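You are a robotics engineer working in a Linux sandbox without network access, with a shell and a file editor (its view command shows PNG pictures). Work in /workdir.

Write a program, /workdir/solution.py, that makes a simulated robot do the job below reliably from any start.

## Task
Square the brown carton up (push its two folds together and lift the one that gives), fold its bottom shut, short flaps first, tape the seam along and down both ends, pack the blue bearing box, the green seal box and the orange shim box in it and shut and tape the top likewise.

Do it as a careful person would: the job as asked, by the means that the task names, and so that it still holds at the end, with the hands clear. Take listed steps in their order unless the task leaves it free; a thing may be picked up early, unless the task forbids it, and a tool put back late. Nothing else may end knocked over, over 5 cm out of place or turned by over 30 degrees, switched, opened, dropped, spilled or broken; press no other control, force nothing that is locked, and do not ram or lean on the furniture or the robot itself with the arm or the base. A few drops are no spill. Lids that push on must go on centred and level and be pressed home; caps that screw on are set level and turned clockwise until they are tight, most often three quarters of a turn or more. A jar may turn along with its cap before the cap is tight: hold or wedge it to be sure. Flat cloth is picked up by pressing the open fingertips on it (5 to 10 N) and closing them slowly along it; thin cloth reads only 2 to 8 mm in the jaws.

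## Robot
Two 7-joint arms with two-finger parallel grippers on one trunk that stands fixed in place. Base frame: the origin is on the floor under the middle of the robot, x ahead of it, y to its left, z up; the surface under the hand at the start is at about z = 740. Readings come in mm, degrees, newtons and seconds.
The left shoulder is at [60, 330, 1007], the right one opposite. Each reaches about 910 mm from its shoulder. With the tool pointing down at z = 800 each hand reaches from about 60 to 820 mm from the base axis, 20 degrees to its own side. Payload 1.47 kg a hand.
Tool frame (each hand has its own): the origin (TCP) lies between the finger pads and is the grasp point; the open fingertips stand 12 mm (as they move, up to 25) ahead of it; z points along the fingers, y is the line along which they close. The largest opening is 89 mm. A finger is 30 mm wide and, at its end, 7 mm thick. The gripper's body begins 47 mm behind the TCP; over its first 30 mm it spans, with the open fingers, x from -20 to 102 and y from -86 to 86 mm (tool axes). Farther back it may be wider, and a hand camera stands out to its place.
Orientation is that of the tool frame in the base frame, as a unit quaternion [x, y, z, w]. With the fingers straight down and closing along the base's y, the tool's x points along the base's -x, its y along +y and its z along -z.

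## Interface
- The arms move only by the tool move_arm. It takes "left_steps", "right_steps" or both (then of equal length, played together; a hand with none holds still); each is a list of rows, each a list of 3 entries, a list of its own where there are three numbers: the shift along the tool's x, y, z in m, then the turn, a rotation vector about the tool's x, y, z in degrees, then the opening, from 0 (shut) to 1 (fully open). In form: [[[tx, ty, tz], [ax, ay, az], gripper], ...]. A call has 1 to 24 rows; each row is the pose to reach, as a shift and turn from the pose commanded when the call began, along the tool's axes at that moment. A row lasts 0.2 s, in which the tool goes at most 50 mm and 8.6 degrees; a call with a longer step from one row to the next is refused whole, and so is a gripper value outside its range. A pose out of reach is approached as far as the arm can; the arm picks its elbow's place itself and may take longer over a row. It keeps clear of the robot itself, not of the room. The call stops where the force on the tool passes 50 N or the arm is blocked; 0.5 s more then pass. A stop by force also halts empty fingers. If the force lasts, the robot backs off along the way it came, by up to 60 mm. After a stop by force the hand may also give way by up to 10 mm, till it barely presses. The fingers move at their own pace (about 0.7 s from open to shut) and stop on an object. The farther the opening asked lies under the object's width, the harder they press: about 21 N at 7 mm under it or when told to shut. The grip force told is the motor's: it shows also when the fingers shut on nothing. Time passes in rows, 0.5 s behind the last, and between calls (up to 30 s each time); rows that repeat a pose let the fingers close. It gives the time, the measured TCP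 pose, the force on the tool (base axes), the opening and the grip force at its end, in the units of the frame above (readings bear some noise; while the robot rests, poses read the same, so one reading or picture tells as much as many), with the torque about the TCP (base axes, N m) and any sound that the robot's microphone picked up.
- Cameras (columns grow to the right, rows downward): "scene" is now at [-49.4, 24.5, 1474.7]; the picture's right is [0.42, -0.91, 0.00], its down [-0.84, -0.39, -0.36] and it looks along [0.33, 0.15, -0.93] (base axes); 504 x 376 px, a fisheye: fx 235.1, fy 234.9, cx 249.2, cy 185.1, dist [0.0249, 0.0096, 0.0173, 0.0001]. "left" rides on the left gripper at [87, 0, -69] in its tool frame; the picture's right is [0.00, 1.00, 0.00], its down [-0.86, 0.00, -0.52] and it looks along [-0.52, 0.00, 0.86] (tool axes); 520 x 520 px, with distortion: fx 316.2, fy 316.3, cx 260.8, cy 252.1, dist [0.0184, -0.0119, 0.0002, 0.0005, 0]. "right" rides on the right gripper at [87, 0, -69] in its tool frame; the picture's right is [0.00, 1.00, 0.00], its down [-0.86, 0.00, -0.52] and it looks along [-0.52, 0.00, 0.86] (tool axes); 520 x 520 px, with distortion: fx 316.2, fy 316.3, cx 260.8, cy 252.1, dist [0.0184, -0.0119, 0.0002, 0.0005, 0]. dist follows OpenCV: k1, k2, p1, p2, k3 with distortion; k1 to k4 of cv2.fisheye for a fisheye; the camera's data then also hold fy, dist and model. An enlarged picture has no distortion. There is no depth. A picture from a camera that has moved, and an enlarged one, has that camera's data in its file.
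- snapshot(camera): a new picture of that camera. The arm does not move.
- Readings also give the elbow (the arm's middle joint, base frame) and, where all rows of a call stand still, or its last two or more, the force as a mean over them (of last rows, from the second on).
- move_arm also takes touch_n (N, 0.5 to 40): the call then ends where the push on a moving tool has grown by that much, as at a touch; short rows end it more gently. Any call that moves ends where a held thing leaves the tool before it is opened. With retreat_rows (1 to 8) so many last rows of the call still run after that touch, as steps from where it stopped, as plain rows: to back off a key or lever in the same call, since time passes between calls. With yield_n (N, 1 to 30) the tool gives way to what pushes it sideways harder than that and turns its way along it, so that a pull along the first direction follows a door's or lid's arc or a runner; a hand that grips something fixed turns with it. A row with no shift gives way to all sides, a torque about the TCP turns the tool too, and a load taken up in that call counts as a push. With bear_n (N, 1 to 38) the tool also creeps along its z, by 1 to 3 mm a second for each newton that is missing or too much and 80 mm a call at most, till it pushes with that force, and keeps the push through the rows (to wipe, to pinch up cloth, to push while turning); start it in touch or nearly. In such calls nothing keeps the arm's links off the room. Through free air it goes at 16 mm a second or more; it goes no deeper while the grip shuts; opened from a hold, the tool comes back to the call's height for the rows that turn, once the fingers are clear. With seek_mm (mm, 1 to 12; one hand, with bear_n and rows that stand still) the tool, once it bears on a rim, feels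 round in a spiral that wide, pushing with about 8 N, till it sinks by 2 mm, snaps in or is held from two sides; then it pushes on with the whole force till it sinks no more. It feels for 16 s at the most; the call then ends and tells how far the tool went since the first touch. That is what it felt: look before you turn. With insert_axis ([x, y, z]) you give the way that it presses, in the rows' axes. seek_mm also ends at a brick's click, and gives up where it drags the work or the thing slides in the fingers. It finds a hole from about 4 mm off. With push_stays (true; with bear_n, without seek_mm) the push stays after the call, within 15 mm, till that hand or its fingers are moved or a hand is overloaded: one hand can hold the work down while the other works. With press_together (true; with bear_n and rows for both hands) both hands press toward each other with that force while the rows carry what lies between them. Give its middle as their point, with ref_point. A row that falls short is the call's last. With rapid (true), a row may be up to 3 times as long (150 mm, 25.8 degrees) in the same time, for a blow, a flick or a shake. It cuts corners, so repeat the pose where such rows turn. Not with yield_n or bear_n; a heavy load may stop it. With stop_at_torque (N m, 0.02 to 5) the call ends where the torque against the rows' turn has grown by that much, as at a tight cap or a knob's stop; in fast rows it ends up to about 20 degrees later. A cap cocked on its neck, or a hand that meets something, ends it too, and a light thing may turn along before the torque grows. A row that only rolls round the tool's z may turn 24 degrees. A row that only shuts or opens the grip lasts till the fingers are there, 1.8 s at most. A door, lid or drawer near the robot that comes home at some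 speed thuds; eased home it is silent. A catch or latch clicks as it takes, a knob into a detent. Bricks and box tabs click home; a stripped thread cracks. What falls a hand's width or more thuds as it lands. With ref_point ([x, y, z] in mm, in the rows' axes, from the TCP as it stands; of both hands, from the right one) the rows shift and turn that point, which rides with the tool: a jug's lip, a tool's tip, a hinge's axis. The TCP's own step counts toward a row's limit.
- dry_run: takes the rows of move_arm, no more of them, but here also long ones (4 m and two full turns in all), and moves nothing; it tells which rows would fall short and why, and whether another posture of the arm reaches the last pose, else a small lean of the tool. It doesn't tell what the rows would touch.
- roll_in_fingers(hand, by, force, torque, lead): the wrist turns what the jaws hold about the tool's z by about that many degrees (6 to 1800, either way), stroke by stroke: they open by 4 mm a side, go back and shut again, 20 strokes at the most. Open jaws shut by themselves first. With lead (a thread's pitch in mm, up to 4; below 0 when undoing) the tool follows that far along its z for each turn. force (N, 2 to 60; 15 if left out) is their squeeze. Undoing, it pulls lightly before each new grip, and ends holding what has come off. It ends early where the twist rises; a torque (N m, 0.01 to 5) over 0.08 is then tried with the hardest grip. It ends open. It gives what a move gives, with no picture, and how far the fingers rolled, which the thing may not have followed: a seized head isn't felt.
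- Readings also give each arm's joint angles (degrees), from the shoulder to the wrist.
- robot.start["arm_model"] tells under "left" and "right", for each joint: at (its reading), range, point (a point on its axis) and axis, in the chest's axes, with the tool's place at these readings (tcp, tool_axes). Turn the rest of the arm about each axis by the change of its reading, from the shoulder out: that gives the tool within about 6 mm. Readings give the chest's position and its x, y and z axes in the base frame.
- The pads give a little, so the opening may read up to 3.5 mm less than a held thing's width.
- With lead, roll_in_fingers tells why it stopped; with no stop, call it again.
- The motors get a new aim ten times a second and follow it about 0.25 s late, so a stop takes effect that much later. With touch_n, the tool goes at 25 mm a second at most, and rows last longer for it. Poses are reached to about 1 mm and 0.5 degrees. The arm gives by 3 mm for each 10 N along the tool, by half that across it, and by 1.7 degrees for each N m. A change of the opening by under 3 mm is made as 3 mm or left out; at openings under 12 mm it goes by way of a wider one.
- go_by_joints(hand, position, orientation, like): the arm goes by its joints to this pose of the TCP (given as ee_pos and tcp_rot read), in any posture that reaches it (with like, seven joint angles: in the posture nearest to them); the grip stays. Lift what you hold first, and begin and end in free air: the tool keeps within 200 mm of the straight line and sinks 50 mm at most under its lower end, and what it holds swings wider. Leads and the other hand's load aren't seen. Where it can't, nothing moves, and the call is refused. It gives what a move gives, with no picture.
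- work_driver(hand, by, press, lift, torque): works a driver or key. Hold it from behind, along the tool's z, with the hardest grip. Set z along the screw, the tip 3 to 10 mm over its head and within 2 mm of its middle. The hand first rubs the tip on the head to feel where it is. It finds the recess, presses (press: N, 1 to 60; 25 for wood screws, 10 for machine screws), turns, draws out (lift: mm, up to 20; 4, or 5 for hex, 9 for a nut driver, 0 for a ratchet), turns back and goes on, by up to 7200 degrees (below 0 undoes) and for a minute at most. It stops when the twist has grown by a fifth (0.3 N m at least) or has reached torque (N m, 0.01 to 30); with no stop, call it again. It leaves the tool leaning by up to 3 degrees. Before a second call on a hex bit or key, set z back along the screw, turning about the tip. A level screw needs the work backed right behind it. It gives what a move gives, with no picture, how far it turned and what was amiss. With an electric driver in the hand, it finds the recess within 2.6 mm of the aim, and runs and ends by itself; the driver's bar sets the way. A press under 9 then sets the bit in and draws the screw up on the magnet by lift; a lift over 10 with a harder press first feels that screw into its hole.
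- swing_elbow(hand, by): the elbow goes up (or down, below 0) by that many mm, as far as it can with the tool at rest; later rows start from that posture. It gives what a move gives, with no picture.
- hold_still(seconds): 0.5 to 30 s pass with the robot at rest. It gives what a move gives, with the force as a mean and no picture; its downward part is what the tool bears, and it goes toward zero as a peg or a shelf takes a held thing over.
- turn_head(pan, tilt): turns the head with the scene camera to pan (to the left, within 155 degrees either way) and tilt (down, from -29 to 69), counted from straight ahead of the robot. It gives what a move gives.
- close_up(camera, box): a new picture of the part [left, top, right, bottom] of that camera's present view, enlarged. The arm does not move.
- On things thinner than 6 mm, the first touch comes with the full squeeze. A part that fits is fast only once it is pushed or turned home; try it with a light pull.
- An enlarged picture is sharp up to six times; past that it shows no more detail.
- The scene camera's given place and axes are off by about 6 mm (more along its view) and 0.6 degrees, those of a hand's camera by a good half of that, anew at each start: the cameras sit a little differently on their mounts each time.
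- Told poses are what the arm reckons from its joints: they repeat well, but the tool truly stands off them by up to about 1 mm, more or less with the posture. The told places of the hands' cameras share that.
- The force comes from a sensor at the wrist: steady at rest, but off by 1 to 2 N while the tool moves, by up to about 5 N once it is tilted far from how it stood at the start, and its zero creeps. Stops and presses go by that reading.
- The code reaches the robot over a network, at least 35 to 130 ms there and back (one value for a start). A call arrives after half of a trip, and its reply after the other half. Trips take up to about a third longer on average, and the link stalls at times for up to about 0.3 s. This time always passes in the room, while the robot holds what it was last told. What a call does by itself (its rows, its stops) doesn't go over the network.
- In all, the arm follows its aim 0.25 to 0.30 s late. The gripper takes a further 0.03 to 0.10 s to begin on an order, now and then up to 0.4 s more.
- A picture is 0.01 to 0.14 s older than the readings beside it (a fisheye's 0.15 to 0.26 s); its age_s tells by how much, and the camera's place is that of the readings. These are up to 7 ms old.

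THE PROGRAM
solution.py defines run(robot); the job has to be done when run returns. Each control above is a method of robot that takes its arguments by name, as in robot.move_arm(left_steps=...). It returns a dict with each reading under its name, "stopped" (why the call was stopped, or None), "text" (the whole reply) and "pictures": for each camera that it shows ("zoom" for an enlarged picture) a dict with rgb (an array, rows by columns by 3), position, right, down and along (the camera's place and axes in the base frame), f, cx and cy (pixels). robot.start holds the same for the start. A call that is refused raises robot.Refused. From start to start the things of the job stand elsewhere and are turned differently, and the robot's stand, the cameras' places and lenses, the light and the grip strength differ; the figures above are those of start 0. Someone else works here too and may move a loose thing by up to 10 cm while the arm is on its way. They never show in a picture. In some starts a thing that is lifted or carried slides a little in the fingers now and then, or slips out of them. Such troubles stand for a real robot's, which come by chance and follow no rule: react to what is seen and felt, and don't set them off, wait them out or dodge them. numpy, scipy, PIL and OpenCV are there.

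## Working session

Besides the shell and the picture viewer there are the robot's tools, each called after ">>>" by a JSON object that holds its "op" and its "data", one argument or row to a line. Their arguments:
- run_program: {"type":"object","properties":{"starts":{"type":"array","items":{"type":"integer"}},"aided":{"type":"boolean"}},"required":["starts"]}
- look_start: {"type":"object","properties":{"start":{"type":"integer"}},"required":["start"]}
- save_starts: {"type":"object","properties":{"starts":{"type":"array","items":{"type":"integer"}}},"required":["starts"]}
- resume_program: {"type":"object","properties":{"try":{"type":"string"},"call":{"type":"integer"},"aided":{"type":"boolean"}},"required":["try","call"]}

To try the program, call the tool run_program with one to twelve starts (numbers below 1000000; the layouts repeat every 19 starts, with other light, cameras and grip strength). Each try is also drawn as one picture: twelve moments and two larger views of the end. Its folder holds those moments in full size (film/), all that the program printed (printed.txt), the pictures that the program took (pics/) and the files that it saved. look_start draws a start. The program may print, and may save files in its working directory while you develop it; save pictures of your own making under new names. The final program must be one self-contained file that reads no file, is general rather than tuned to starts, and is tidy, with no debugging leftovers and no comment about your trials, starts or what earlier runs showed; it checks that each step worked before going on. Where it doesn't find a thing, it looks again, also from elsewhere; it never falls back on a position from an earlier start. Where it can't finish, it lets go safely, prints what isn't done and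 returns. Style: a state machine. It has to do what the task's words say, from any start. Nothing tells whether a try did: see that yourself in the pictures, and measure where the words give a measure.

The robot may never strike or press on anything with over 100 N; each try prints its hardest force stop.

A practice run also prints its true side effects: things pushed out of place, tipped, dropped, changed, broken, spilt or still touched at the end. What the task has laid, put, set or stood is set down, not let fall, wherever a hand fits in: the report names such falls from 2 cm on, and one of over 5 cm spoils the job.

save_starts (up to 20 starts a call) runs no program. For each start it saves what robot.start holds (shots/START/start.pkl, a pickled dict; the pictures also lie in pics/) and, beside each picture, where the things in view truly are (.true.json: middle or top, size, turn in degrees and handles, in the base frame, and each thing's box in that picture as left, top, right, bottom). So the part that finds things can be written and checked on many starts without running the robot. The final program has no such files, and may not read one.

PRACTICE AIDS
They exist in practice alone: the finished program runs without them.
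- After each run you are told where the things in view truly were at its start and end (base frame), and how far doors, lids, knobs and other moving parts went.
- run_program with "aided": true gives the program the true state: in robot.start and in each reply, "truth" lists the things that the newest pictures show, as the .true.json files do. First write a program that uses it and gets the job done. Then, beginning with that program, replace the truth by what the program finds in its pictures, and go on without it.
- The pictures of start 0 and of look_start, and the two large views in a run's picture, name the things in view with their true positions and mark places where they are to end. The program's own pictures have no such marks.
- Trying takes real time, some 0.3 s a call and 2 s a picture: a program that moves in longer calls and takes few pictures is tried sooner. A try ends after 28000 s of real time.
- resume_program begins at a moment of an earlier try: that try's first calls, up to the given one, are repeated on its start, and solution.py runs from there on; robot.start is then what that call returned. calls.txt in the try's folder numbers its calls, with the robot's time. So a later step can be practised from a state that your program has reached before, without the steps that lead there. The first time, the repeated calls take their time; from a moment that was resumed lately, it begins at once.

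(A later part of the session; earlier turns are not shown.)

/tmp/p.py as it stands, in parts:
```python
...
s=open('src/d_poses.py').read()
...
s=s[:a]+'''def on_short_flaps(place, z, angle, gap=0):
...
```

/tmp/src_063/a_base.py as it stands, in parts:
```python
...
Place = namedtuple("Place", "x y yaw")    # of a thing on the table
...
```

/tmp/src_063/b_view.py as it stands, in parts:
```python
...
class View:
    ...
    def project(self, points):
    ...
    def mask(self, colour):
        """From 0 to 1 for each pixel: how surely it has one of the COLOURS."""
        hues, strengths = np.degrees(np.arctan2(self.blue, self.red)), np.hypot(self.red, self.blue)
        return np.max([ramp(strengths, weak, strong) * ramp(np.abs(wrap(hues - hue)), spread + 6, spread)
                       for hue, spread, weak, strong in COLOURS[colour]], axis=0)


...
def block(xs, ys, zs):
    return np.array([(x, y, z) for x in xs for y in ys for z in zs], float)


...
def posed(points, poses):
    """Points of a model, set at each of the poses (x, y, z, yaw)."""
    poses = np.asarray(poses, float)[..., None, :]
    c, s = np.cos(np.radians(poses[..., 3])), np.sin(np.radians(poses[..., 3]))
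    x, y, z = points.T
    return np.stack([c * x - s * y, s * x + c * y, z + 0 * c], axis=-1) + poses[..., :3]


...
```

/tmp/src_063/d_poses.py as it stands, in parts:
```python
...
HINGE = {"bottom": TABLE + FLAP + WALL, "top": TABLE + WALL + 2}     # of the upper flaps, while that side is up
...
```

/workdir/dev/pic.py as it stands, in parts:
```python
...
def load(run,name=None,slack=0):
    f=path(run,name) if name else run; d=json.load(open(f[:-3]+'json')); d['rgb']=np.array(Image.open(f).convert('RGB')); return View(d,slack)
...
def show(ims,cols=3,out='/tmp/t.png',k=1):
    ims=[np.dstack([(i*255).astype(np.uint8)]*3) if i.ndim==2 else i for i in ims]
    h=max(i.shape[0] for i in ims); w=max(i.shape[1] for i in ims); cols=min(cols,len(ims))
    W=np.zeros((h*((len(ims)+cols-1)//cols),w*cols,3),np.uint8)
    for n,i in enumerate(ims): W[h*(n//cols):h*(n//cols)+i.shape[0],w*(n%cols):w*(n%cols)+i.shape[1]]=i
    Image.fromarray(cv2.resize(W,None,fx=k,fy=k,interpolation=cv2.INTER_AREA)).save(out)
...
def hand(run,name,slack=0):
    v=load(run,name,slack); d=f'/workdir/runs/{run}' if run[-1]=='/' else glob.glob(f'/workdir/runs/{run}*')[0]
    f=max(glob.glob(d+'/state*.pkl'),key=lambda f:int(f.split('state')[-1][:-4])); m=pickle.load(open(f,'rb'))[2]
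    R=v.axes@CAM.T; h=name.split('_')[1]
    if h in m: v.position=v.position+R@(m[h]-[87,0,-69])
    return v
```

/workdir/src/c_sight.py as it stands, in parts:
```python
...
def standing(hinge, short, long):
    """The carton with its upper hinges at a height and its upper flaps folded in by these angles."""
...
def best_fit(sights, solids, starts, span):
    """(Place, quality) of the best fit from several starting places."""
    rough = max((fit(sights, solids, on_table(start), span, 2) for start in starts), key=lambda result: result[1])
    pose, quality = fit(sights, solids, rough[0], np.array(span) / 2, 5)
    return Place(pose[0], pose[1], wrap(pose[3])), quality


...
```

>>> {"op": "run_program", "data": {
  "starts": [190,191,192,193,194,195,196,197,198,199]
}}

```text
start 190: the program ran to its end; ended at 876 s after 397 calls; force stops 0; side effects: none; picture: runs/063_start190/film.png
truly, at the start (base frame, mm): brown carton middle [600.0, -51.0, 742.0], turned -120.0 degrees; blue bearing box middle [419.0, 307.0, 758.0], turned -114.0 degrees; brown carton inside top [564.0, -30.0, 818.0], turned -120.0 degrees; green seal box middle [444.0, 88.0, 750.0], turned 119.0 degrees; orange shim box middle [585.0, 159.0, 752.0], turned -59.0 degrees; brown carton back top flap middle [600.0, -224.0, 751.0], turned to 0.0 degrees (shut 90.0, open 0.0); brown carton back wall middle [526.0, -181.0, 751.0], turned to 178.0 degrees (shut 90.0, open 0.0); brown carton back bottom flap middle [451.0, -137.0, 751.0], turned to 0.0 degrees (shut 90.0, open 0.0); brown carton front top flap middle [675.0, -94.0, 742.0], turned to 0.0 degrees (shut 90.0, open 0.0); brown carton left top flap middle [689.0, -61.0, 748.0], turned to 0.0 degrees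 (shut 90.0, open 0.0); brown carton left wall middle [618.0, -20.0, 748.0], turned to 2.0 degrees (shut 90.0, open 0.0); brown carton front bottom flap middle [526.0, -8.0, 742.0], turned to 0.0 degrees (shut 90.0, open 0.0); red tape gun middle [505.0, -498.0, 769.0], turned 15.0 degrees; brown carton left bottom flap middle [546.0, 21.0, 748.0], turned to 0.0 degrees (shut 90.0, open 0.0); carton leaflet middle [903.0, -39.0, 873.0], turned -87.0 degrees
truly, at the end (base frame, mm): brown carton middle [559.0, 9.0, 790.0], turned -59.0 degrees; blue bearing box middle [517.0, -21.0, 763.0], turned -110.0 degrees; brown carton inside top [493.0, -31.0, 748.0], turned -59.0 degrees; green seal box middle [449.0, 5.0, 757.0], turned -18.0 degrees; orange shim box middle [503.0, -94.0, 759.0], turned -103.0 degrees; brown carton left top flap middle [455.0, 32.0, 833.0], turned to 91.4 degrees (shut 90.0, open 0.0); brown carton left wall middle [435.0, 64.0, 790.0], turned to 89.6 degrees (shut 90.0, open 0.0); brown carton front top flap middle [526.0, -11.0, 838.0], turned to 90.3 degrees (shut 90.0, open 0.0); red tape gun middle [507.0, -500.0, 769.0], turned 15.0 degrees; brown carton back top flap middle [461.0, -52.0, 838.0], turned to 90.1 degrees (shut 90.0, open 0.0); brown carton left bottom flap middle [455.0, 32.0, 745.0], turned to 89.7 degrees (shut 90.0, open 0.0)
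truly, parts that move: brown carton back top flap turns from 90 (shut) to 0 (open) degrees: 0 at the start, 0 to 90.3 on the way, 90.1 at the end; brown carton back wall turns from 90 (shut) to 0 (open) degrees: 178 at the start, 45.5 to 178 on the way, 90.4 at the end; brown carton back bottom flap turns from 90 (shut) to 0 (open) degrees: 0 at the start, 0 to 90.3 on the way, 90 at the end; brown carton front top flap turns from 90 (shut) to 0 (open) degrees: 0 at the start, 0 to 90.3 on the way, 90.3 at the end; brown carton left top flap turns from 90 (shut) to 0 (open) degrees: 0 at the start, 0 to 150.7 on the way, 91.4 at the end; brown carton left wall turns from 90 (shut) to 0 (open) degrees: 2 at the start, 2 to 134.5 on the way, 89.6 at the end; brown carton front bottom flap turns from 90 (shut) to 0 (open) degrees: 0 at the start, 0 to 90.4 on the way, 90 at the end; brown carton left bottom flap turns from 90 (shut) to 0 (open) degrees: 0 at the start, 0 to 150.1 on the way, 89.7 at the end
Done: the carton is packed and taped.

start 191: the program ran to its end; ended at 792 s after 375 calls; force stops 0; side effects: none; picture: runs/063_start191/film.png
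truly, at the start (base frame, mm): brown carton middle [505.0, 18.0, 742.0], turned -107.0 degrees; blue bearing box middle [410.0, 292.0, 758.0], turned 84.0 degrees; brown carton inside top [465.0, 31.0, 818.0], turned -107.0 degrees; green seal box middle [500.0, 332.0, 750.0], turned -115.0 degrees; orange shim box middle [577.0, 206.0, 752.0], turned 119.0 degrees; brown carton back bottom flap middle [379.0, -100.0, 751.0], turned to 0.0 degrees (shut 90.0, open 0.0); brown carton back wall middle [462.0, -125.0, 751.0], turned to 178.0 degrees (shut 90.0, open 0.0); brown carton front bottom flap middle [423.0, 43.0, 742.0], turned to 0.0 degrees (shut 90.0, open 0.0); brown carton left bottom flap middle [436.0, 76.0, 748.0], turned to 0.0 degrees (shut 90.0, open 0.0); brown carton left wall middle [515.0, 52.0, 748.0], turned to 2.0 degrees (shut 90.0, open 0.0); brown carton back top flap middle [544.0, -150.0, 751.0], turned to 0.0 degrees (shut 90.0, open 0.0); brown carton front top flap middle [588.0, -7.0, 742.0], turned to 0.0 degrees (shut 90.0, open 0.0); brown carton left top flap middle [594.0, 28.0, 748.0], turned to 0.0 degrees (shut 90.0, open 0.0)
truly, at the end (base frame, mm): brown carton middle [560.0, 8.0, 790.0], turned -59.0 degrees; blue bearing box middle [517.0, -22.0, 763.0], turned -20.0 degrees; brown carton inside top [494.0, -32.0, 748.0], turned -59.0 degrees; green seal box middle [450.0, 9.0, 757.0], turned 160.0 degrees; orange shim box middle [503.0, -96.0, 759.0], turned 77.0 degrees; brown carton left top flap middle [457.0, 31.0, 833.0], turned to 91.4 degrees (shut 90.0, open 0.0); brown carton left wall middle [437.0, 64.0, 790.0], turned to 89.4 degrees (shut 90.0, open 0.0); brown carton front top flap middle [527.0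, -12.0, 838.0], turned to 90.3 degrees (shut 90.0, open 0.0); brown carton back top flap middle [461.0, -53.0, 838.0], turned to 90.1 degrees (shut 90.0, open 0.0); red tape gun middle [582.0, -303.0, 769.0], turned 20.0 degrees; brown carton left bottom flap middle [457.0, 31.0, 745.0], turned to 89.7 degrees (shut 90.0, open 0.0)
truly, parts that move: brown carton back bottom flap turns from 90 (shut) to 0 (open) degrees: 0 at the start, 0 to 90.4 on the way, 90 at the end; brown carton back wall turns from 90 (shut) to 0 (open) degrees: 178 at the start, 45.1 to 178 on the way, 90.6 at the end; brown carton front bottom flap turns from 90 (shut) to 0 (open) degrees: 0 at the start, 0 to 90.4 on the way, 90 at the end; brown carton left bottom flap turns from 90 (shut) to 0 (open) degrees: 0 at the start, 0 to 149.5 on the way, 89.7 at the end; brown carton left wall turns from 90 (shut) to 0 (open) degrees: 2 at the start, 2 to 134.9 on the way, 89.4 at the end; brown carton back top flap turns from 90 (shut) to 0 (open) degrees: 0 at the start, 0 to 90.3 on the way, 90.1 at the end; brown carton front top flap turns from 90 (shut) to 0 (open) degrees: 0 at the start, -0.5 to 90.3 on the way, 90.3 at the end; brown carton left top flap turns from 90 (shut) to 0 (open) degrees: 0 at the start, 0 to 150.7 on the way, 91.4 at the end
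Done: the carton is packed and taped.

start 192: the program ran to its end; ended at 891 s after 404 calls; force stops 0; side effects: none; picture: runs/063_start192/film.png
truly, at the start (base frame, mm): brown carton middle [496.0, -37.0, 742.0], turned -109.0 degrees; blue bearing box middle [374.0, 179.0, 758.0], turned 140.0 degrees; brown carton inside top [456.0, -24.0, 818.0], turned -109.0 degrees; green seal box middle [487.0, 236.0, 750.0], turned -167.0 degrees; orange shim box middle [544.0, 140.0, 752.0], turned 170.0 degrees; brown carton back wall middle [446.0, -179.0, 751.0], turned to 178.0 degrees (shut 90.0, open 0.0); brown carton left bottom flap middle [429.0, 23.0, 748.0], turned to 0.0 degrees (shut 90.0, open 0.0); brown carton back bottom flap middle [365.0, -151.0, 751.0], turned to 0.0 degrees (shut 90.0, open 0.0); brown carton back top flap middle [528.0, -207.0, 751.0], turned to 0.0 degrees (shut 90.0, open 0.0); brown carton front bottom flap middle [414.0, -9.0, 742.0], turned to 0.0 degrees (shut 90.0, open 0.0); brown carton left wall middle [507.0, -4.0, 748.0], turned to 2.0 degrees (shut 90.0, open 0.0); brown carton front top flap middle [577.0, -66.0, 742.0], turned to 0.0 degrees (shut 90.0, open 0.0); brown carton left top flap middle [585.0, -31.0, 748.0], turned to 0.0 degrees (shut 90.0, open 0.0); carton leaflet middle [767.0, -61.0, 873.0], turned -93.0 degrees; red tape gun middle [597.0, -416.0, 769.0], turned -2.0 degrees
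truly, at the end (base frame, mm): brown carton middle [557.0, 9.0, 790.0], turned -60.0 degrees; blue bearing box middle [522.0, -25.0, 764.0], turned -21.0 degrees; brown carton inside top [491.0, -30.0, 748.0], turned -60.0 degrees; green seal box middle [454.0, 4.0, 757.0], turned 160.0 degrees; orange shim box middle [500.0, -102.0, 759.0], turned -107.0 degrees; brown carton left top flap middle [455.0, 33.0, 834.0], turned to 91.0 degrees (shut 90.0, open 0.0); brown carton left wall middle [436.0, 66.0, 790.0], turned to 88.5 degrees (shut 90.0, open 0.0); brown carton front top flap middle [524.0, -10.0, 838.0], turned to 90.3 degrees (shut 90.0, open 0.0); brown carton back top flap middle [459.0, -52.0, 838.0], turned to 90.2 degrees (shut 90.0, open 0.0); red tape gun middle [598.0, -417.0, 769.0], turned -2.0 degrees; brown carton left bottom flap middle [455.0, 33.0, 745.0], turned to 89.7 degrees (shut 90.0, open 0.0); brown carton right top flap middle [528.0, -95.0, 834.0], turned to 90.0 degrees (shut 90.0, open 0.0)
truly, parts that move: brown carton back wall turns from 90 (shut) to 0 (open) degrees: 178 at the start, 45.2 to 178 on the way, 91.5 at the end; brown carton left bottom flap turns from 90 (shut) to 0 (open) degrees: 0 at the start, 0 to 148.7 on the way, 89.7 at the end; brown carton back bottom flap turns from 90 (shut) to 0 (open) degrees: 0 at the start, 0 to 90.4 on the way, 90 at the end; brown carton back top flap turns from 90 (shut) to 0 (open) degrees: 0 at the start, -0.1 to 90.3 on the way, 90.2 at the end; brown carton front bottom flap turns from 90 (shut) to 0 (open) degrees: 0 at the start, 0 to 90.3 on the way, 90 at the end; brown carton left wall turns from 90 (shut) to 0 (open) degrees: 2 at the start, 2 to 134.8 on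 the way, 88.5 at the end; brown carton front top flap turns from 90 (shut) to 0 (open) degrees: 0 at the start, -0.3 to 90.3 on the way, 90.3 at the end; brown carton left top flap turns from 90 (shut) to 0 (open) degrees: 0 at the start, 0 to 150 on the way, 91 at the end
Done: the carton is packed and taped.

start 193: the program ran to its end; ended at 1022 s after 514 calls; force stops 0; side effects: none; picture: runs/063_start193/film.png
truly, at the start (base frame, mm): brown carton middle [564.0, 4.0, 742.0], turned -98.0 degrees; blue bearing box middle [443.0, 229.0, 758.0], turned -41.0 degrees; brown carton inside top [523.0, 10.0, 818.0], turned -98.0 degrees; green seal box middle [569.0, 328.0, 750.0], turned -156.0 degrees; orange shim box middle [713.0, 203.0, 752.0], turned -141.0 degrees; brown carton back bottom flap middle [459.0, -133.0, 751.0], turned to 0.0 degrees (shut 90.0, open 0.0); brown carton front bottom flap middle [479.0, 16.0, 742.0], turned to 0.0 degrees (shut 90.0, open 0.0); brown carton left bottom flap middle [487.0, 50.0, 748.0], turned to 0.0 degrees (shut 90.0, open 0.0); brown carton back wall middle [545.0, -144.0, 751.0], turned to 178.0 degrees (shut 90.0, open 0.0); brown carton left wall middle [569.0, 39.0, 748.0], turned to 2.0 degrees (shut 90.0, open 0.0); brown carton back top flap middle [630.0, -156.0, 751.0], turned to 0.0 degrees (shut 90.0, open 0.0); brown carton front top flap middle [650.0, -7.0, 742.0], turned to 0.0 degrees (shut 90.0, open 0.0); brown carton left top flap middle [651.0, 28.0, 748.0], turned to 0.0 degrees (shut 90.0, open 0.0)
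truly, at the end (base frame, mm): brown carton middle [563.0, 11.0, 790.0], turned -62.0 degrees; brown carton left top flap middle [460.0, 39.0, 833.0], turned to 91.3 degrees (shut 90.0, open 0.0); brown carton left wall middle [442.0, 73.0, 790.0], turned to 89.8 degrees (shut 90.0, open 0.0); brown carton front top flap middle [529.0, -7.0, 838.0], turned to 90.3 degrees (shut 90.0, open 0.0); red tape gun middle [512.0, -388.0, 769.0], turned 33.0 degrees; brown carton back top flap middle [461.0, -44.0, 838.0], turned to 90.1 degrees (shut 90.0, open 0.0)
truly, parts that move: brown carton back bottom flap turns from 90 (shut) to 0 (open) degrees: 0 at the start, 0 to 90.4 on the way, 90 at the end; brown carton front bottom flap turns from 90 (shut) to 0 (open) degrees: 0 at the start, 0 to 90.4 on the way, 90 at the end; brown carton left bottom flap turns from 90 (shut) to 0 (open) degrees: 0 at the start, 0 to 152.8 on the way, 89.7 at the end; brown carton back wall turns from 90 (shut) to 0 (open) degrees: 178 at the start, 45.7 to 178 on the way, 90.2 at the end; brown carton left wall turns from 90 (shut) to 0 (open) degrees: 2 at the start, 2 to 134.3 on the way, 89.8 at the end; brown carton back top flap turns from 90 (shut) to 0 (open) degrees: 0 at the start, 0 to 90.4 on the way, 90.1 at the end; brown carton front top flap turns from 90 (shut) to 0 (open) degrees: 0 at the start, -0.2 to 90.4 on the way, 90.3 at the end; brown carton left top flap turns from 90 (shut) to 0 (open) degrees: 0 at the start, 0 to 150.6 on the way, 91.3 at the end
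pack: what the left hand held has slipped out
tape: the tape does not take hold
tape: the roller does not reach the carton
Done: the carton is packed and taped.

start 194: the program ran to its end; ended at 807 s after 376 calls; force stops 0; side effects: none; picture: runs/063_start194/film.png
truly, at the start (base frame, mm): brown carton middle [544.0, 38.0, 742.0], turned -91.0 degrees; blue bearing box middle [386.0, 246.0, 758.0], turned -25.0 degrees; brown carton inside top [502.0, 39.0, 818.0], turned -91.0 degrees; green seal box middle [575.0, 293.0, 750.0], turned 99.0 degrees; orange shim box middle [679.0, 225.0, 752.0], turned -179.0 degrees; brown carton back bottom flap middle [454.0, -110.0, 751.0], turned to 0.0 degrees (shut 90.0, open 0.0); brown carton back wall middle [541.0, -112.0, 751.0], turned to 178.0 degrees (shut 90.0, open 0.0); brown carton front bottom flap middle [458.0, 40.0, 742.0], turned to 0.0 degrees (shut 90.0, open 0.0); brown carton back top flap middle [627.0, -114.0, 751.0], turned to 0.0 degrees (shut 90.0, open 0.0); brown carton left bottom flap middle [462.0, 75.0, 748.0], turned to 0.0 degrees (shut 90.0, open 0.0); brown carton left wall middle [545.0, 73.0, 748.0], turned to 2.0 degrees (shut 90.0, open 0.0); brown carton front top flap middle [630.0, 36.0, 742.0], turned to 0.0 degrees (shut 90.0, open 0.0); red tape gun middle [542.0, -341.0, 769.0], turned 6.0 degrees; brown carton left top flap middle [627.0, 71.0, 748.0], turned to 0.0 degrees (shut 90.0, open 0.0)
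truly, at the end (base frame, mm): brown carton middle [559.0, 6.0, 790.0], turned -59.0 degrees; blue bearing box middle [518.0, -21.0, 763.0], turned -110.0 degrees; brown carton inside top [493.0, -33.0, 748.0], turned -59.0 degrees; green seal box middle [446.0, 7.0, 757.0], turned -19.0 degrees; orange shim box middle [501.0, -96.0, 759.0], turned -104.0 degrees; brown carton left top flap middle [456.0, 31.0, 833.0], turned to 91.3 degrees (shut 90.0, open 0.0); brown carton left wall middle [436.0, 63.0, 790.0], turned to 89.5 degrees (shut 90.0, open 0.0); brown carton front top flap middle [526.0, -13.0, 838.0], turned to 90.3 degrees (shut 90.0, open 0.0); red tape gun middle [542.0, -340.0, 769.0], turned 6.0 degrees; brown carton back top flap middle [460.0, -53.0, 838.0], turned to 90.1 degrees (shut 90.0, open 0.0); brown carton left bottom flap middle [456.0, 30.0, 745.0], turned to 89.7 degrees (shut 90.0, open 0.0)
truly, parts that move: brown carton back bottom flap turns from 90 (shut) to 0 (open) degrees: 0 at the start, 0 to 90.4 on the way, 90 at the end; brown carton back wall turns from 90 (shut) to 0 (open) degrees: 178 at the start, 45.8 to 178 on the way, 90.5 at the end; brown carton front bottom flap turns from 90 (shut) to 0 (open) degrees: 0 at the start, 0 to 90.4 on the way, 90 at the end; brown carton back top flap turns from 90 (shut) to 0 (open) degrees: 0 at the start, 0 to 90.3 on the way, 90.1 at the end; brown carton left bottom flap turns from 90 (shut) to 0 (open) degrees: 0 at the start, 0 to 151.9 on the way, 89.7 at the end; brown carton left wall turns from 90 (shut) to 0 (open) degrees: 2 at the start, 2 to 134.2 on the way, 89.5 at the end; brown carton front top flap turns from 90 (shut) to 0 (open) degrees: 0 at the start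, -0.4 to 90.4 on the way, 90.3 at the end; brown carton left top flap turns from 90 (shut) to 0 (open) degrees: 0 at the start, 0 to 150.5 on the way, 91.3 at the end
Done: the carton is packed and taped.

start 195: the program ran to its end; ended at 878 s after 398 calls; force stops 0; side effects: none; picture: runs/063_start195/film.png
truly, at the start (base frame, mm): brown carton middle [556.0, -81.0, 742.0], turned -66.0 degrees; blue bearing box middle [531.0, 98.0, 758.0], turned 171.0 degrees; brown carton inside top [517.0, -98.0, 818.0], turned -66.0 degrees; green seal box middle [635.0, 176.0, 750.0], turned 133.0 degrees; orange shim box middle [438.0, 214.0, 752.0], turned 21.0 degrees; brown carton front bottom flap middle [477.0, -116.0, 742.0], turned to 0.0 degrees (shut 90.0, open 0.0); brown carton left bottom flap middle [466.0, -83.0, 748.0], turned to 0.0 degrees (shut 90.0, open 0.0); brown carton back bottom flap middle [538.0, -253.0, 751.0], turned to 0.0 degrees (shut 90.0, open 0.0); brown carton left wall middle [541.0, -49.0, 748.0], turned to 2.0 degrees (shut 90.0, open 0.0); brown carton back wall middle [617.0, -218.0, 751.0], turned to 178.0 degrees (shut 90.0, open 0.0); brown carton left top flap middle [617.0, -15.0, 748.0], turned to 0.0 degrees (shut 90.0, open 0.0); brown carton front top flap middle [635.0, -46.0, 742.0], turned to 0.0 degrees (shut 90.0, open 0.0); brown carton back top flap middle [696.0, -182.0, 751.0], turned to 0.0 degrees (shut 90.0, open 0.0); red tape gun middle [620.0, -419.0, 769.0], turned -11.0 degrees
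truly, at the end (base frame, mm): brown carton middle [560.0, 8.0, 790.0], turned -60.0 degrees; blue bearing box middle [520.0, -20.0, 765.0], turned 68.0 degrees; brown carton inside top [494.0, -31.0, 748.0], turned -60.0 degrees; green seal box middle [449.0, 6.0, 757.0], turned -19.0 degrees; orange shim box middle [504.0, -96.0, 759.0], turned 77.0 degrees; brown carton left top flap middle [458.0, 31.0, 833.0], turned to 91.5 degrees (shut 90.0, open 0.0); brown carton left wall middle [438.0, 64.0, 790.0], turned to 88.5 degrees (shut 90.0, open 0.0); brown carton front top flap middle [528.0, -11.0, 838.0], turned to 90.3 degrees (shut 90.0, open 0.0); brown carton back top flap middle [463.0, -54.0, 838.0], turned to 90.1 degrees (shut 90.0, open 0.0); brown carton left bottom flap middle [458.0, 31.0, 745.0], turned to 89.7 degrees (shut 90.0, open 0.0); red tape gun middle [620.0, -417.0, 769.0], turned -12.0 degrees; brown carton right top flap middle [532.0, -97.0, 834.0], turned to 90.3 degrees (shut 90.0, open 0.0)
truly, parts that move: brown carton front bottom flap turns from 90 (shut) to 0 (open) degrees: 0 at the start, 0 to 90.3 on the way, 90 at the end; brown carton left bottom flap turns from 90 (shut) to 0 (open) degrees: 0 at the start, 0 to 149.7 on the way, 89.7 at the end; brown carton back bottom flap turns from 90 (shut) to 0 (open) degrees: 0 at the start, 0 to 90.4 on the way, 90 at the end; brown carton left wall turns from 90 (shut) to 0 (open) degrees: 2 at the start, 2 to 134.3 on the way, 88.5 at the end; brown carton back wall turns from 90 (shut) to 0 (open) degrees: 178 at the start, 45.7 to 178 on the way, 91.5 at the end; brown carton left top flap turns from 90 (shut) to 0 (open) degrees: 0 at the start, 0 to 150.8 on the way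, 91.5 at the end; brown carton front top flap turns from 90 (shut) to 0 (open) degrees: 0 at the start, -0.3 to 90.4 on the way, 90.3 at the end; brown carton back top flap turns from 90 (shut) to 0 (open) degrees: 0 at the start, 0 to 90.3 on the way, 90.1 at the end
Done: the carton is packed and taped.

start 196: the program ran to its end; ended at 830 s after 389 calls; force stops 0; side effects: none; picture: runs/063_start196/film.png
truly, at the start (base frame, mm): brown carton middle [603.0, -71.0, 742.0], turned -89.0 degrees; blue bearing box middle [460.0, 271.0, 758.0], turned -137.0 degrees; brown carton inside top [561.0, -72.0, 818.0], turned -89.0 degrees; green seal box middle [624.0, 149.0, 750.0], turned 150.0 degrees; orange shim box middle [592.0, 276.0, 752.0], turned 139.0 degrees; brown carton back bottom flap middle [519.0, -223.0, 751.0], turned to 0.0 degrees (shut 90.0, open 0.0); brown carton front bottom flap middle [516.0, -73.0, 742.0], turned to 0.0 degrees (shut 90.0, open 0.0); brown carton back wall middle [605.0, -221.0, 751.0], turned to 178.0 degrees (shut 90.0, open 0.0); brown carton left bottom flap middle [520.0, -38.0, 748.0], turned to 0.0 degrees (shut 90.0, open 0.0); brown carton left wall middle [602.0, -36.0, 748.0], turned to 2.0 degrees (shut 90.0, open 0.0); brown carton back top flap middle [691.0, -220.0, 751.0], turned to 0.0 degrees (shut 90.0, open 0.0); brown carton front top flap middle [689.0, -70.0, 742.0], turned to 0.0 degrees (shut 90.0, open 0.0); brown carton left top flap middle [685.0, -35.0, 748.0], turned to 0.0 degrees (shut 90.0, open 0.0); red tape gun middle [624.0, -440.0, 769.0], turned 30.0 degrees
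truly, at the end (base frame, mm): brown carton middle [558.0, 8.0, 790.0], turned -60.0 degrees; blue bearing box middle [516.0, -20.0, 763.0], turned -111.0 degrees; brown carton inside top [492.0, -29.0, 748.0], turned -60.0 degrees; green seal box middle [447.0, 9.0, 757.0], turned -20.0 degrees; orange shim box middle [500.0, -95.0, 759.0], turned 76.0 degrees; brown carton left top flap middle [457.0, 34.0, 833.0], turned to 91.5 degrees (shut 90.0, open 0.0); brown carton left wall middle [437.0, 66.0, 790.0], turned to 88.7 degrees (shut 90.0, open 0.0); brown carton front top flap middle [525.0, -10.0, 838.0], turned to 90.3 degrees (shut 90.0, open 0.0); brown carton back top flap middle [460.0, -51.0, 838.0], turned to 90.2 degrees (shut 90.0, open 0.0); brown carton left bottom flap middle [457.0, 33.0, 745.0], turned to 89.7 degrees (shut 90.0, open 0.0); red tape gun middle [623.0, -439.0, 769.0], turned 30.0 degrees
truly, parts that move: brown carton back bottom flap turns from 90 (shut) to 0 (open) degrees: 0 at the start, 0 to 90.3 on the way, 90 at the end; brown carton front bottom flap turns from 90 (shut) to 0 (open) degrees: 0 at the start, 0 to 90.4 on the way, 90 at the end; brown carton back wall turns from 90 (shut) to 0 (open) degrees: 178 at the start, 45.4 to 178 on the way, 91.3 at the end; brown carton left bottom flap turns from 90 (shut) to 0 (open) degrees: 0 at the start, 0 to 150.5 on the way, 89.7 at the end; brown carton left wall turns from 90 (shut) to 0 (open) degrees: 2 at the start, 2 to 134.6 on the way, 88.7 at the end; brown carton back top flap turns from 90 (shut) to 0 (open) degrees: 0 at the start, 0 to 90.3 on the way, 90.2 at the end; brown carton front top flap turns from 90 (shut) to 0 (open) degrees: 0 at the start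, -0.1 to 90.4 on the way, 90.3 at the end; brown carton left top flap turns from 90 (shut) to 0 (open) degrees: 0 at the start, 0 to 150.7 on the way, 91.5 at the end
Done: the carton is packed and taped.

start 197: the program ran to its end; ended at 817 s after 383 calls; force stops 0; side effects: none; picture: runs/063_start197/film.png
truly, at the start (base frame, mm): brown carton middle [505.0, -75.0, 742.0], turned -80.0 degrees; blue bearing box middle [554.0, 125.0, 758.0], turned 9.0 degrees; brown carton inside top [463.0, -83.0, 818.0], turned -80.0 degrees; green seal box middle [646.0, 228.0, 750.0], turned 81.0 degrees; orange shim box middle [693.0, 128.0, 752.0], turned 15.0 degrees; brown carton back bottom flap middle [447.0, -239.0, 751.0], turned to 0.0 degrees (shut 90.0, open 0.0); brown carton back wall middle [532.0, -223.0, 751.0], turned to 178.0 degrees (shut 90.0, open 0.0); brown carton front bottom flap middle [420.0, -91.0, 742.0], turned to 0.0 degrees (shut 90.0, open 0.0); brown carton back top flap middle [617.0, -207.0, 751.0], turned to 0.0 degrees (shut 90.0, open 0.0); brown carton left bottom flap middle [417.0, -56.0, 748.0], turned to 0.0 degrees (shut 90.0, open 0.0); brown carton left wall middle [498.0, -41.0, 748.0], turned to 2.0 degrees (shut 90.0, open 0.0); brown carton front top flap middle [589.0, -60.0, 742.0], turned to 0.0 degrees (shut 90.0, open 0.0); brown carton left top flap middle [579.0, -26.0, 748.0], turned to 0.0 degrees (shut 90.0, open 0.0); red tape gun middle [591.0, -488.0, 769.0], turned 9.0 degrees
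truly, at the end (base frame, mm): brown carton middle [561.0, 8.0, 790.0], turned -60.0 degrees; blue bearing box middle [523.0, -24.0, 763.0], turned -110.0 degrees; brown carton inside top [494.0, -31.0, 748.0], turned -60.0 degrees; green seal box middle [452.0, 5.0, 757.0], turned -20.0 degrees; orange shim box middle [503.0, -97.0, 759.0], turned 76.0 degrees; brown carton left top flap middle [458.0, 32.0, 833.0], turned to 91.4 degrees (shut 90.0, open 0.0); brown carton left wall middle [438.0, 64.0, 790.0], turned to 89.2 degrees (shut 90.0, open 0.0); brown carton front top flap middle [528.0, -11.0, 838.0], turned to 90.3 degrees (shut 90.0, open 0.0); brown carton back top flap middle [462.0, -52.0, 838.0], turned to 90.1 degrees (shut 90.0, open 0.0); red tape gun middle [592.0, -489.0, 769.0], turned 9.0 degrees; brown carton left bottom flap middle [458.0, 32.0, 745.0], turned to 89.7 degrees (shut 90.0, open 0.0)
truly, parts that move: brown carton back bottom flap turns from 90 (shut) to 0 (open) degrees: 0 at the start, 0 to 90.4 on the way, 90 at the end; brown carton back wall turns from 90 (shut) to 0 (open) degrees: 178 at the start, 45.7 to 178 on the way, 90.8 at the end; brown carton front bottom flap turns from 90 (shut) to 0 (open) degrees: 0 at the start, 0 to 90.4 on the way, 90 at the end; brown carton back top flap turns from 90 (shut) to 0 (open) degrees: 0 at the start, -1.5 to 90.3 on the way, 90.1 at the end; brown carton left bottom flap turns from 90 (shut) to 0 (open) degrees: 0 at the start, 0 to 151.2 on the way, 89.7 at the end; brown carton left wall turns from 90 (shut) to 0 (open) degrees: 2 at the start, 2 to 134.3 on the way, 89.2 at the end; brown carton front top flap turns from 90 (shut) to 0 (open) degrees: 0 at the start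, -0.1 to 90.4 on the way, 90.3 at the end; brown carton left top flap turns from 90 (shut) to 0 (open) degrees: 0 at the start, 0 to 150.7 on the way, 91.4 at the end
Done: the carton is packed and taped.

start 198: the program ran to its end; ended at 999 s after 489 calls; force stops 0; side effects: none; picture: runs/063_start198/film.png
truly, at the start (base frame, mm): brown carton middle [628.0, 0.0, 742.0], turned -109.0 degrees; blue bearing box middle [638.0, 174.0, 758.0], turned 8.0 degrees; brown carton inside top [588.0, 14.0, 818.0], turned -109.0 degrees; green seal box middle [739.0, 250.0, 750.0], turned 32.0 degrees; orange shim box middle [563.0, 217.0, 752.0], turned 98.0 degrees; brown carton back bottom flap middle [499.0, -114.0, 751.0], turned to 0.0 degrees (shut 90.0, open 0.0); brown carton back wall middle [581.0, -142.0, 751.0], turned to 178.0 degrees (shut 90.0, open 0.0); brown carton left bottom flap middle [561.0, 60.0, 748.0], turned to 0.0 degrees (shut 90.0, open 0.0); brown carton front bottom flap middle [546.0, 28.0, 742.0], turned to 0.0 degrees (shut 90.0, open 0.0); brown carton back top flap middle [662.0, -169.0, 751.0], turned to 0.0 degrees (shut 90.0, open 0.0); brown carton left wall middle [639.0, 34.0, 748.0], turned to 2.0 degrees (shut 90.0, open 0.0); red tape gun middle [642.0, -345.0, 769.0], turned -4.0 degrees; brown carton front top flap middle [710.0, -27.0, 742.0], turned to 0.0 degrees (shut 90.0, open 0.0); brown carton left top flap middle [718.0, 7.0, 748.0], turned to 0.0 degrees (shut 90.0, open 0.0)
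truly, at the end (base frame, mm): brown carton middle [558.0, 10.0, 790.0], turned -60.0 degrees; brown carton left top flap middle [455.0, 34.0, 833.0], turned to 91.4 degrees (shut 90.0, open 0.0); brown carton left wall middle [435.0, 67.0, 790.0], turned to 89.4 degrees (shut 90.0, open 0.0); brown carton front top flap middle [525.0, -9.0, 838.0], turned to 90.3 degrees (shut 90.0, open 0.0); brown carton back top flap middle [459.0, -50.0, 838.0], turned to 90.2 degrees (shut 90.0, open 0.0); brown carton left bottom flap middle [455.0, 34.0, 745.0], turned to 89.7 degrees (shut 90.0, open 0.0)
truly, parts that move: brown carton back bottom flap turns from 90 (shut) to 0 (open) degrees: 0 at the start, 0 to 90.4 on the way, 90 at the end; brown carton back wall turns from 90 (shut) to 0 (open) degrees: 178 at the start, 45.5 to 178 on the way, 90.6 at the end; brown carton left bottom flap turns from 90 (shut) to 0 (open) degrees: 0 at the start, 0 to 149.9 on the way, 89.7 at the end; brown carton front bottom flap turns from 90 (shut) to 0 (open) degrees: 0 at the start, 0 to 90.4 on the way, 90 at the end; brown carton back top flap turns from 90 (shut) to 0 (open) degrees: 0 at the start, -2.4 to 90.3 on the way, 90.2 at the end; brown carton left wall turns from 90 (shut) to 0 (open) degrees: 2 at the start, 2 to 134.5 on the way, 89.4 at the end; brown carton front top flap turns from 90 (shut) to 0 (open) degrees: 0 at the start, -0.7 to 90.3 on the way, 90.3 at the end; brown carton left top flap turns from 90 (shut) to 0 (open) degrees: 0 at the start, 0 to 150.6 on the way, 91.4 at the end
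tape: the roller does not reach the carton
Done: the carton is packed and taped.

start 199: the program ran to its end; ended at 1085 s after 527 calls; force stops 0; side effects: none; picture: runs/063_start199/film.png
truly, at the start (base frame, mm): brown carton middle [456.0, -63.0, 742.0], turned -10.0 degrees; blue bearing box middle [387.0, 248.0, 758.0], turned -105.0 degrees; brown carton inside top [449.0, -104.0, 818.0], turned -10.0 degrees; green seal box middle [553.0, 281.0, 750.0], turned 39.0 degrees; orange shim box middle [668.0, 219.0, 752.0], turned 30.0 degrees; brown carton left bottom flap middle [407.0, -138.0, 748.0], turned to 0.0 degrees (shut 90.0, open 0.0); brown carton front bottom flap middle [441.0, -148.0, 742.0], turned to 0.0 degrees (shut 90.0, open 0.0); brown carton left wall middle [421.0, -57.0, 748.0], turned to 2.0 degrees (shut 90.0, open 0.0); brown carton back bottom flap middle [589.0, -173.0, 751.0], turned to 0.0 degrees (shut 90.0, open 0.0); brown carton back wall middle [604.0, -88.0, 751.0], turned to 178.0 degrees (shut 90.0, open 0.0); brown carton left top flap middle [435.0, 24.0, 748.0], turned to 0.0 degrees (shut 90.0, open 0.0); brown carton front top flap middle [470.0, 22.0, 742.0], turned to 0.0 degrees (shut 90.0, open 0.0); brown carton back top flap middle [618.0, -3.0, 751.0], turned to 0.0 degrees (shut 90.0, open 0.0); carton leaflet middle [865.0, -95.0, 873.0], turned -90.0 degrees
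truly, at the end (base frame, mm): brown carton middle [559.0, 10.0, 790.0], turned -60.0 degrees; brown carton left top flap middle [458.0, 33.0, 834.0], turned to 90.0 degrees (shut 90.0, open 0.0); brown carton left wall middle [438.0, 66.0, 790.0], turned to 87.8 degrees (shut 90.0, open 0.0); brown carton front top flap middle [526.0, -10.0, 838.0], turned to 90.3 degrees (shut 90.0, open 0.0); brown carton back top flap middle [462.0, -53.0, 838.0], turned to 90.0 degrees (shut 90.0, open 0.0); red tape gun middle [571.0, -484.0, 769.0], turned -1.0 degrees
truly, parts that move: brown carton left bottom flap turns from 90 (shut) to 0 (open) degrees: 0 at the start, 0 to 148.7 on the way, 89.7 at the end; brown carton front bottom flap turns from 90 (shut) to 0 (open) degrees: 0 at the start, 0 to 90.3 on the way, 90 at the end; brown carton left wall turns from 90 (shut) to 0 (open) degrees: 2 at the start, 2 to 134.7 on the way, 87.8 at the end; brown carton back bottom flap turns from 90 (shut) to 0 (open) degrees: 0 at the start, 0 to 90.3 on the way, 90 at the end; brown carton back wall turns from 90 (shut) to 0 (open) degrees: 178 at the start, 45.3 to 178 on the way, 92.2 at the end; brown carton left top flap turns from 90 (shut) to 0 (open) degrees: 0 at the start, 0 to 146.7 on the way, 90 at the end; brown carton front top flap turns from 90 (shut) to 0 (open) degrees: 0 at the start, -0.6 to 90.3 on the way, 90.3 at the end; brown carton back top flap turns from 90 (shut) to 0 (open) degrees: 0 at the start, 0 to 90.3 on the way, 90 at the end
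lift_gun: what the right hand held has slipped out
tape: a pose was out of reach
Done: the carton is packed and taped.
```

View /workdir/runs/063_start193/film.png

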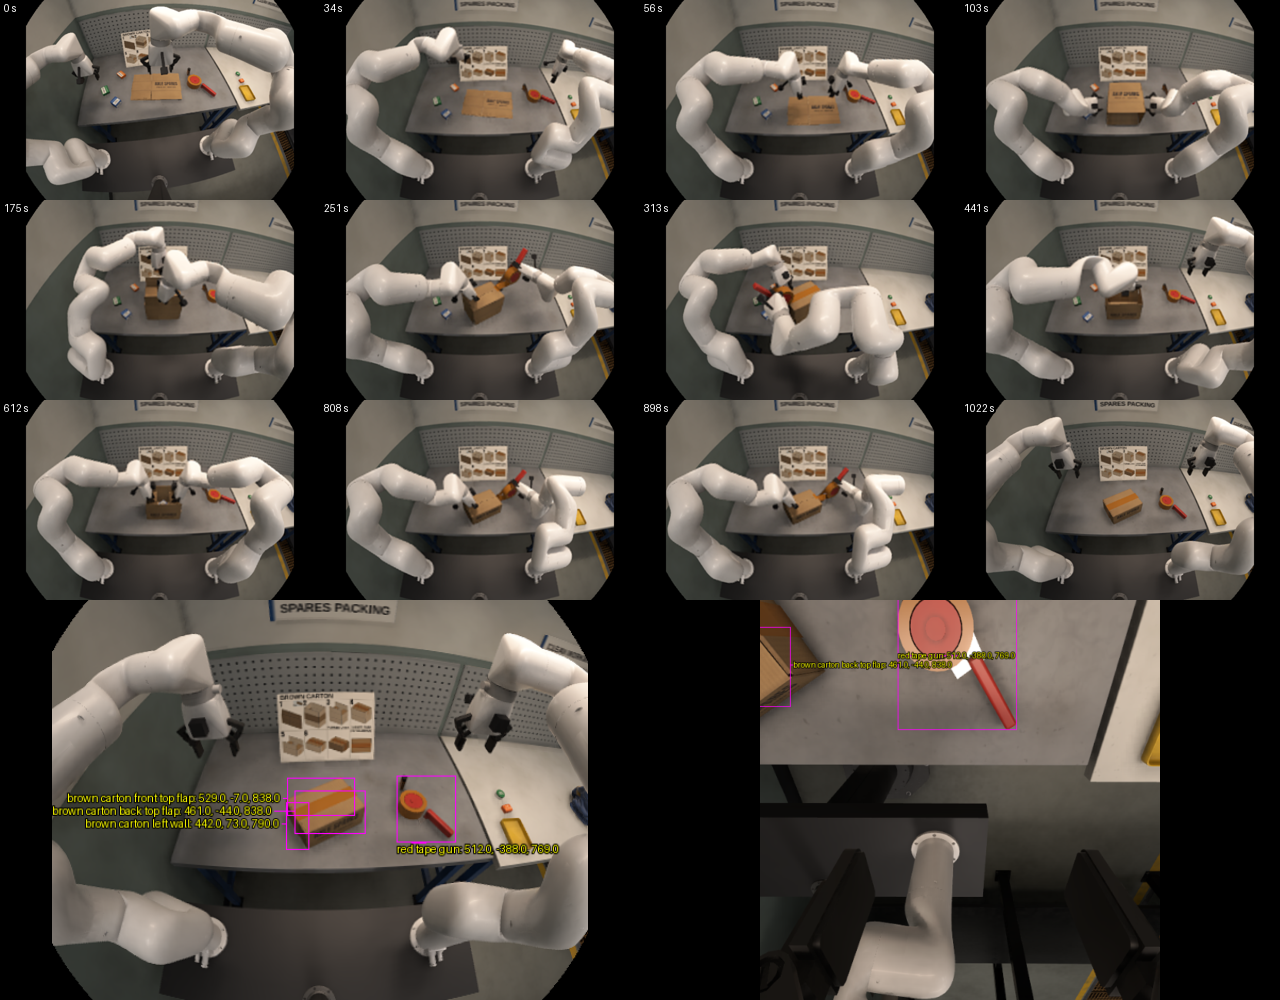

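```bash
cd /workdir && cat /tmp/m.py; ls runs/063_start193 runs/063_start193/film; tail -5 runs/063_start193/calls.txt; ls runs/063_start193/pics | grep png | tail -30 | tr '\n' ' '
```

```text
import sys,re
exec(open('/workdir/dev/pic.py').read())
ims=[[],[]]
for d in sorted(glob.glob(f'/workdir/runs/{sys.argv[1]}_*'))[int(sys.argv[3]) if len(sys.argv)>3 else 0:][:6]:
    run=d.split('/')[-1]+'/'; L=open(d+'/log.txt').read().split('\n'); side=sys.argv[2]
    i=max(i for i,l in enumerate(L) if 'STATE check_tape '+side in l); l=next(x for x in L[i:] if ' see ' in x)
    pl=Place(*eval(re.search(r'-> \w+ (\(\S+\))',l)[1])); n=int(l.split()[0]); top=HINGE[side]+2
    calls=open(d+'/calls.txt').read()
    k=sum(1 for x in L[:L.index(l)+1] if ' see ' in x)
    pics=sorted(glob.glob(d+'/pics/*_left.png')); rs=set(int(p.split('/')[-1][:3]) for p in glob.glob(d+'/pics/*_right.png'))
    pairs=[int(p.split('/')[-1][:3]) for p in pics if int(p.split('/')[-1][:3])+1 in rs and int(p.split('/')[-1][:3])>0]
    m=pairs[-1] if side=="top" else min(pairs,key=lambda p:abs(p-n-10)); print(run,n,m)
    for j,(name,e) in enumerate((('%03d_left'%m,-1),('%03d_right'%(m+1),1))):
        v=hand(run,name); ys=np.arange(-60,60,.5); zs=top-np.arange(-10,110,.5)
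        P=posed(block([e*114],ys,zs),(pl.x,pl.y,0,pl.yaw)); px=v.project(P).reshape(len(ys),len(zs),2).transpose(1,0,2)
        im=cv2.remap(v.rgb,px.astype(np.float32),None,cv2.INTER_LINEAR).astype(float); im=np.clip(im*110/np.median(im),0,255).astype(np.uint8).copy()
        for q in range(0,101,10): cv2.line(im,(0,20+2*q),(20 if q%50 else 40,20+2*q),(0,255,0),1)
        ims[j].append(im)
show(ims[0]+ims[1],len(ims[0]),k=1.1)
runs/063_start193:
calls.txt
film
film.png
pics
printed.txt
solution.py

runs/063_start193/film:
00_0s.png
01_34s.png
02_56s.png
03_103s.png
04_175s.png
05_251s.png
06_313s.png
07_441s.png
08_612s.png
09_808s.png
10_898s.png
11_1022s.png
508 1017.8 s move_arm
509 1017.8 s snapshot
510 1019.2 s move_arm
511 1020.0 s go_by_joints
512 1021.8 s move_arm
341_left.png 343_left.png 344_right.png 354_left.png 355_right.png 366_left.png 367_right.png 380_left.png 381_right.png 387_right.png 391_right.png 399_right.png 423_zoom.png 426_right.png 429_left.png 430_right.png 435_right.png 439_right.png 447_right.png 476_zoom.png 478_right.png 481_left.png 482_right.png 488_right.png 492_right.png 498_right.png 547_left.png 548_right.png 553_right.png 563_right.png 
```

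```bash
cd /workdir && cat > dev/verify.py <<'E'
"""verify.py RUN: rectified tape views (bottom, top) and the packed carton, for runs without a log"""
import sys,re
exec(open('/workdir/dev/pic.py').read())
def rect(v,P,shape):
    px=v.project(P).reshape(*shape,2).transpose(1,0,2)
    im=cv2.remap(v.rgb,px.astype(np.float32),None,cv2.INTER_LINEAR).astype(float); return np.clip(im*110/max(1,np.median(im)),0,255).astype(np.uint8).copy()
cols=[]
ds=sorted(glob.glob(f'/workdir/runs/{sys.argv[1]}_*'))
if sys.argv[2:]: ds=[d for d in ds if d.split('start')[-1] in sys.argv[2:]]
for d in ds:
    num=lambda h:sorted(int(p.split('/')[-1].split('_')[0]) for p in glob.glob(d+f'/pics/*_{h}.png'))
    rs=set(num('right')); pairs=[n for n in num('left') if n+1 in rs and n>0]
    pos=lambda n,h:np.array(json.load(open(d+'/pics/%03d_%s.json'%(n,h)))['position'])
    slant=[n for n in pairs if pos(n,'right')[0]-pos(n,'left')[0]>150]
    col=[]
    for side in ('bottom','top'):
        top=HINGE[side]+2; zmid=max(pos(n,'left')[2] for n in slant)-35
        ns=[n for n in slant if (pos(n,'left')[2]>zmid)==(side=='bottom')]
        m=ns[-1]; vs=[load(d+'/pics/%03d_left.png'%m,None,4),load(d+'/pics/%03d_right.png'%(m+1),None,4)]
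        pl,q=best_fit([(v,v.mask('brown')) for v in vs],standing(HINGE[side],90,90),[Place(488,-28,-60),Place(470,-28,-60)],(24,24,0,9))
        row=[]
        for v,e in zip(vs,(-1,1)):
            ys=np.arange(-45,45,1.); zs=top-np.arange(0,90,1.); xs=e*np.arange(0,114,1.)
            a=rect(v,posed(block(xs,ys,[top]).reshape(len(xs),len(ys),3).transpose(1,0,2).reshape(-1,3),(pl.x,pl.y,0,pl.yaw)),(len(ys),len(xs)))
            b=rect(v,posed(block([e*114],ys,zs),(pl.x,pl.y,0,pl.yaw)),(len(ys),len(zs)))
            for t in (0,25,50): cv2.line(b,(0,t),(8,t),(0,255,0),1)
            row.append(np.vstack([a,b]))
        col.append(np.hstack([row[0],np.zeros((204,2,3),np.uint8),row[1]])); col.append(np.zeros((3,182,3),np.uint8))
    over=[n for n in num('left') if n+1 not in rs and abs(pos(n,'left')[1]+30)<50 and 990<pos(n,'left')[2]<1120 and n>ns[0]-120 and n<ns[0]]
    im=cv2.resize(load(d+'/pics/%03d_left.png'%over[-1]).rgb[90:400,70:450],(182,148),interpolation=cv2.INTER_AREA)
    cv2.putText(im,d.split('start')[-1],(2,14),0,.5,(0,255,255),1)
    cols.append(np.pad(np.vstack(col+[im]),((0,6),(0,8),(0,0))))
show(cols,6 if len(cols)>10 else 5,k=1.2)
E
python3 dev/verify.py 063
```

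```text
Traceback (most recent call last):
  File "/workdir/dev/verify.py", line 14, in <module>
    slant=[n for n in pairs if pos(n,'right')[0]-pos(n,'left')[0]>150]
                               ~~~^^^^^^^^^^^
  File "/workdir/dev/verify.py", line 13, in <lambda>
    pos=lambda n,h:np.array(json.load(open(d+'/pics/%03d_%s.json'%(n,h)))['position'])
                                      ~~~~^^^^^^^^^^^^^^^^^^^^^^^^^^^^^^
FileNotFoundError: [Errno 2] No such file or directory: '/workdir/runs/063_start190/pics/013_right.json'
```

View /tmp/t.png

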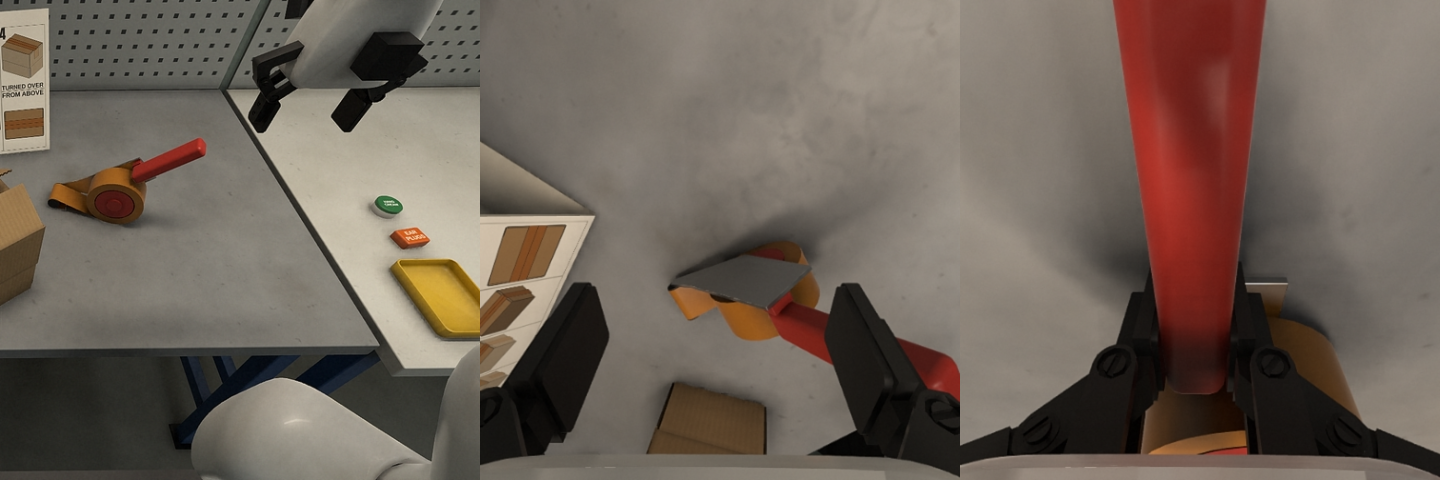

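```bash
cd /workdir && sed -i "s/if pos(n,'right')\[0\]/if pos(n+1,'right')[0]/" dev/verify.py && python3 dev/verify.py 063
```

```text
(no output)
```

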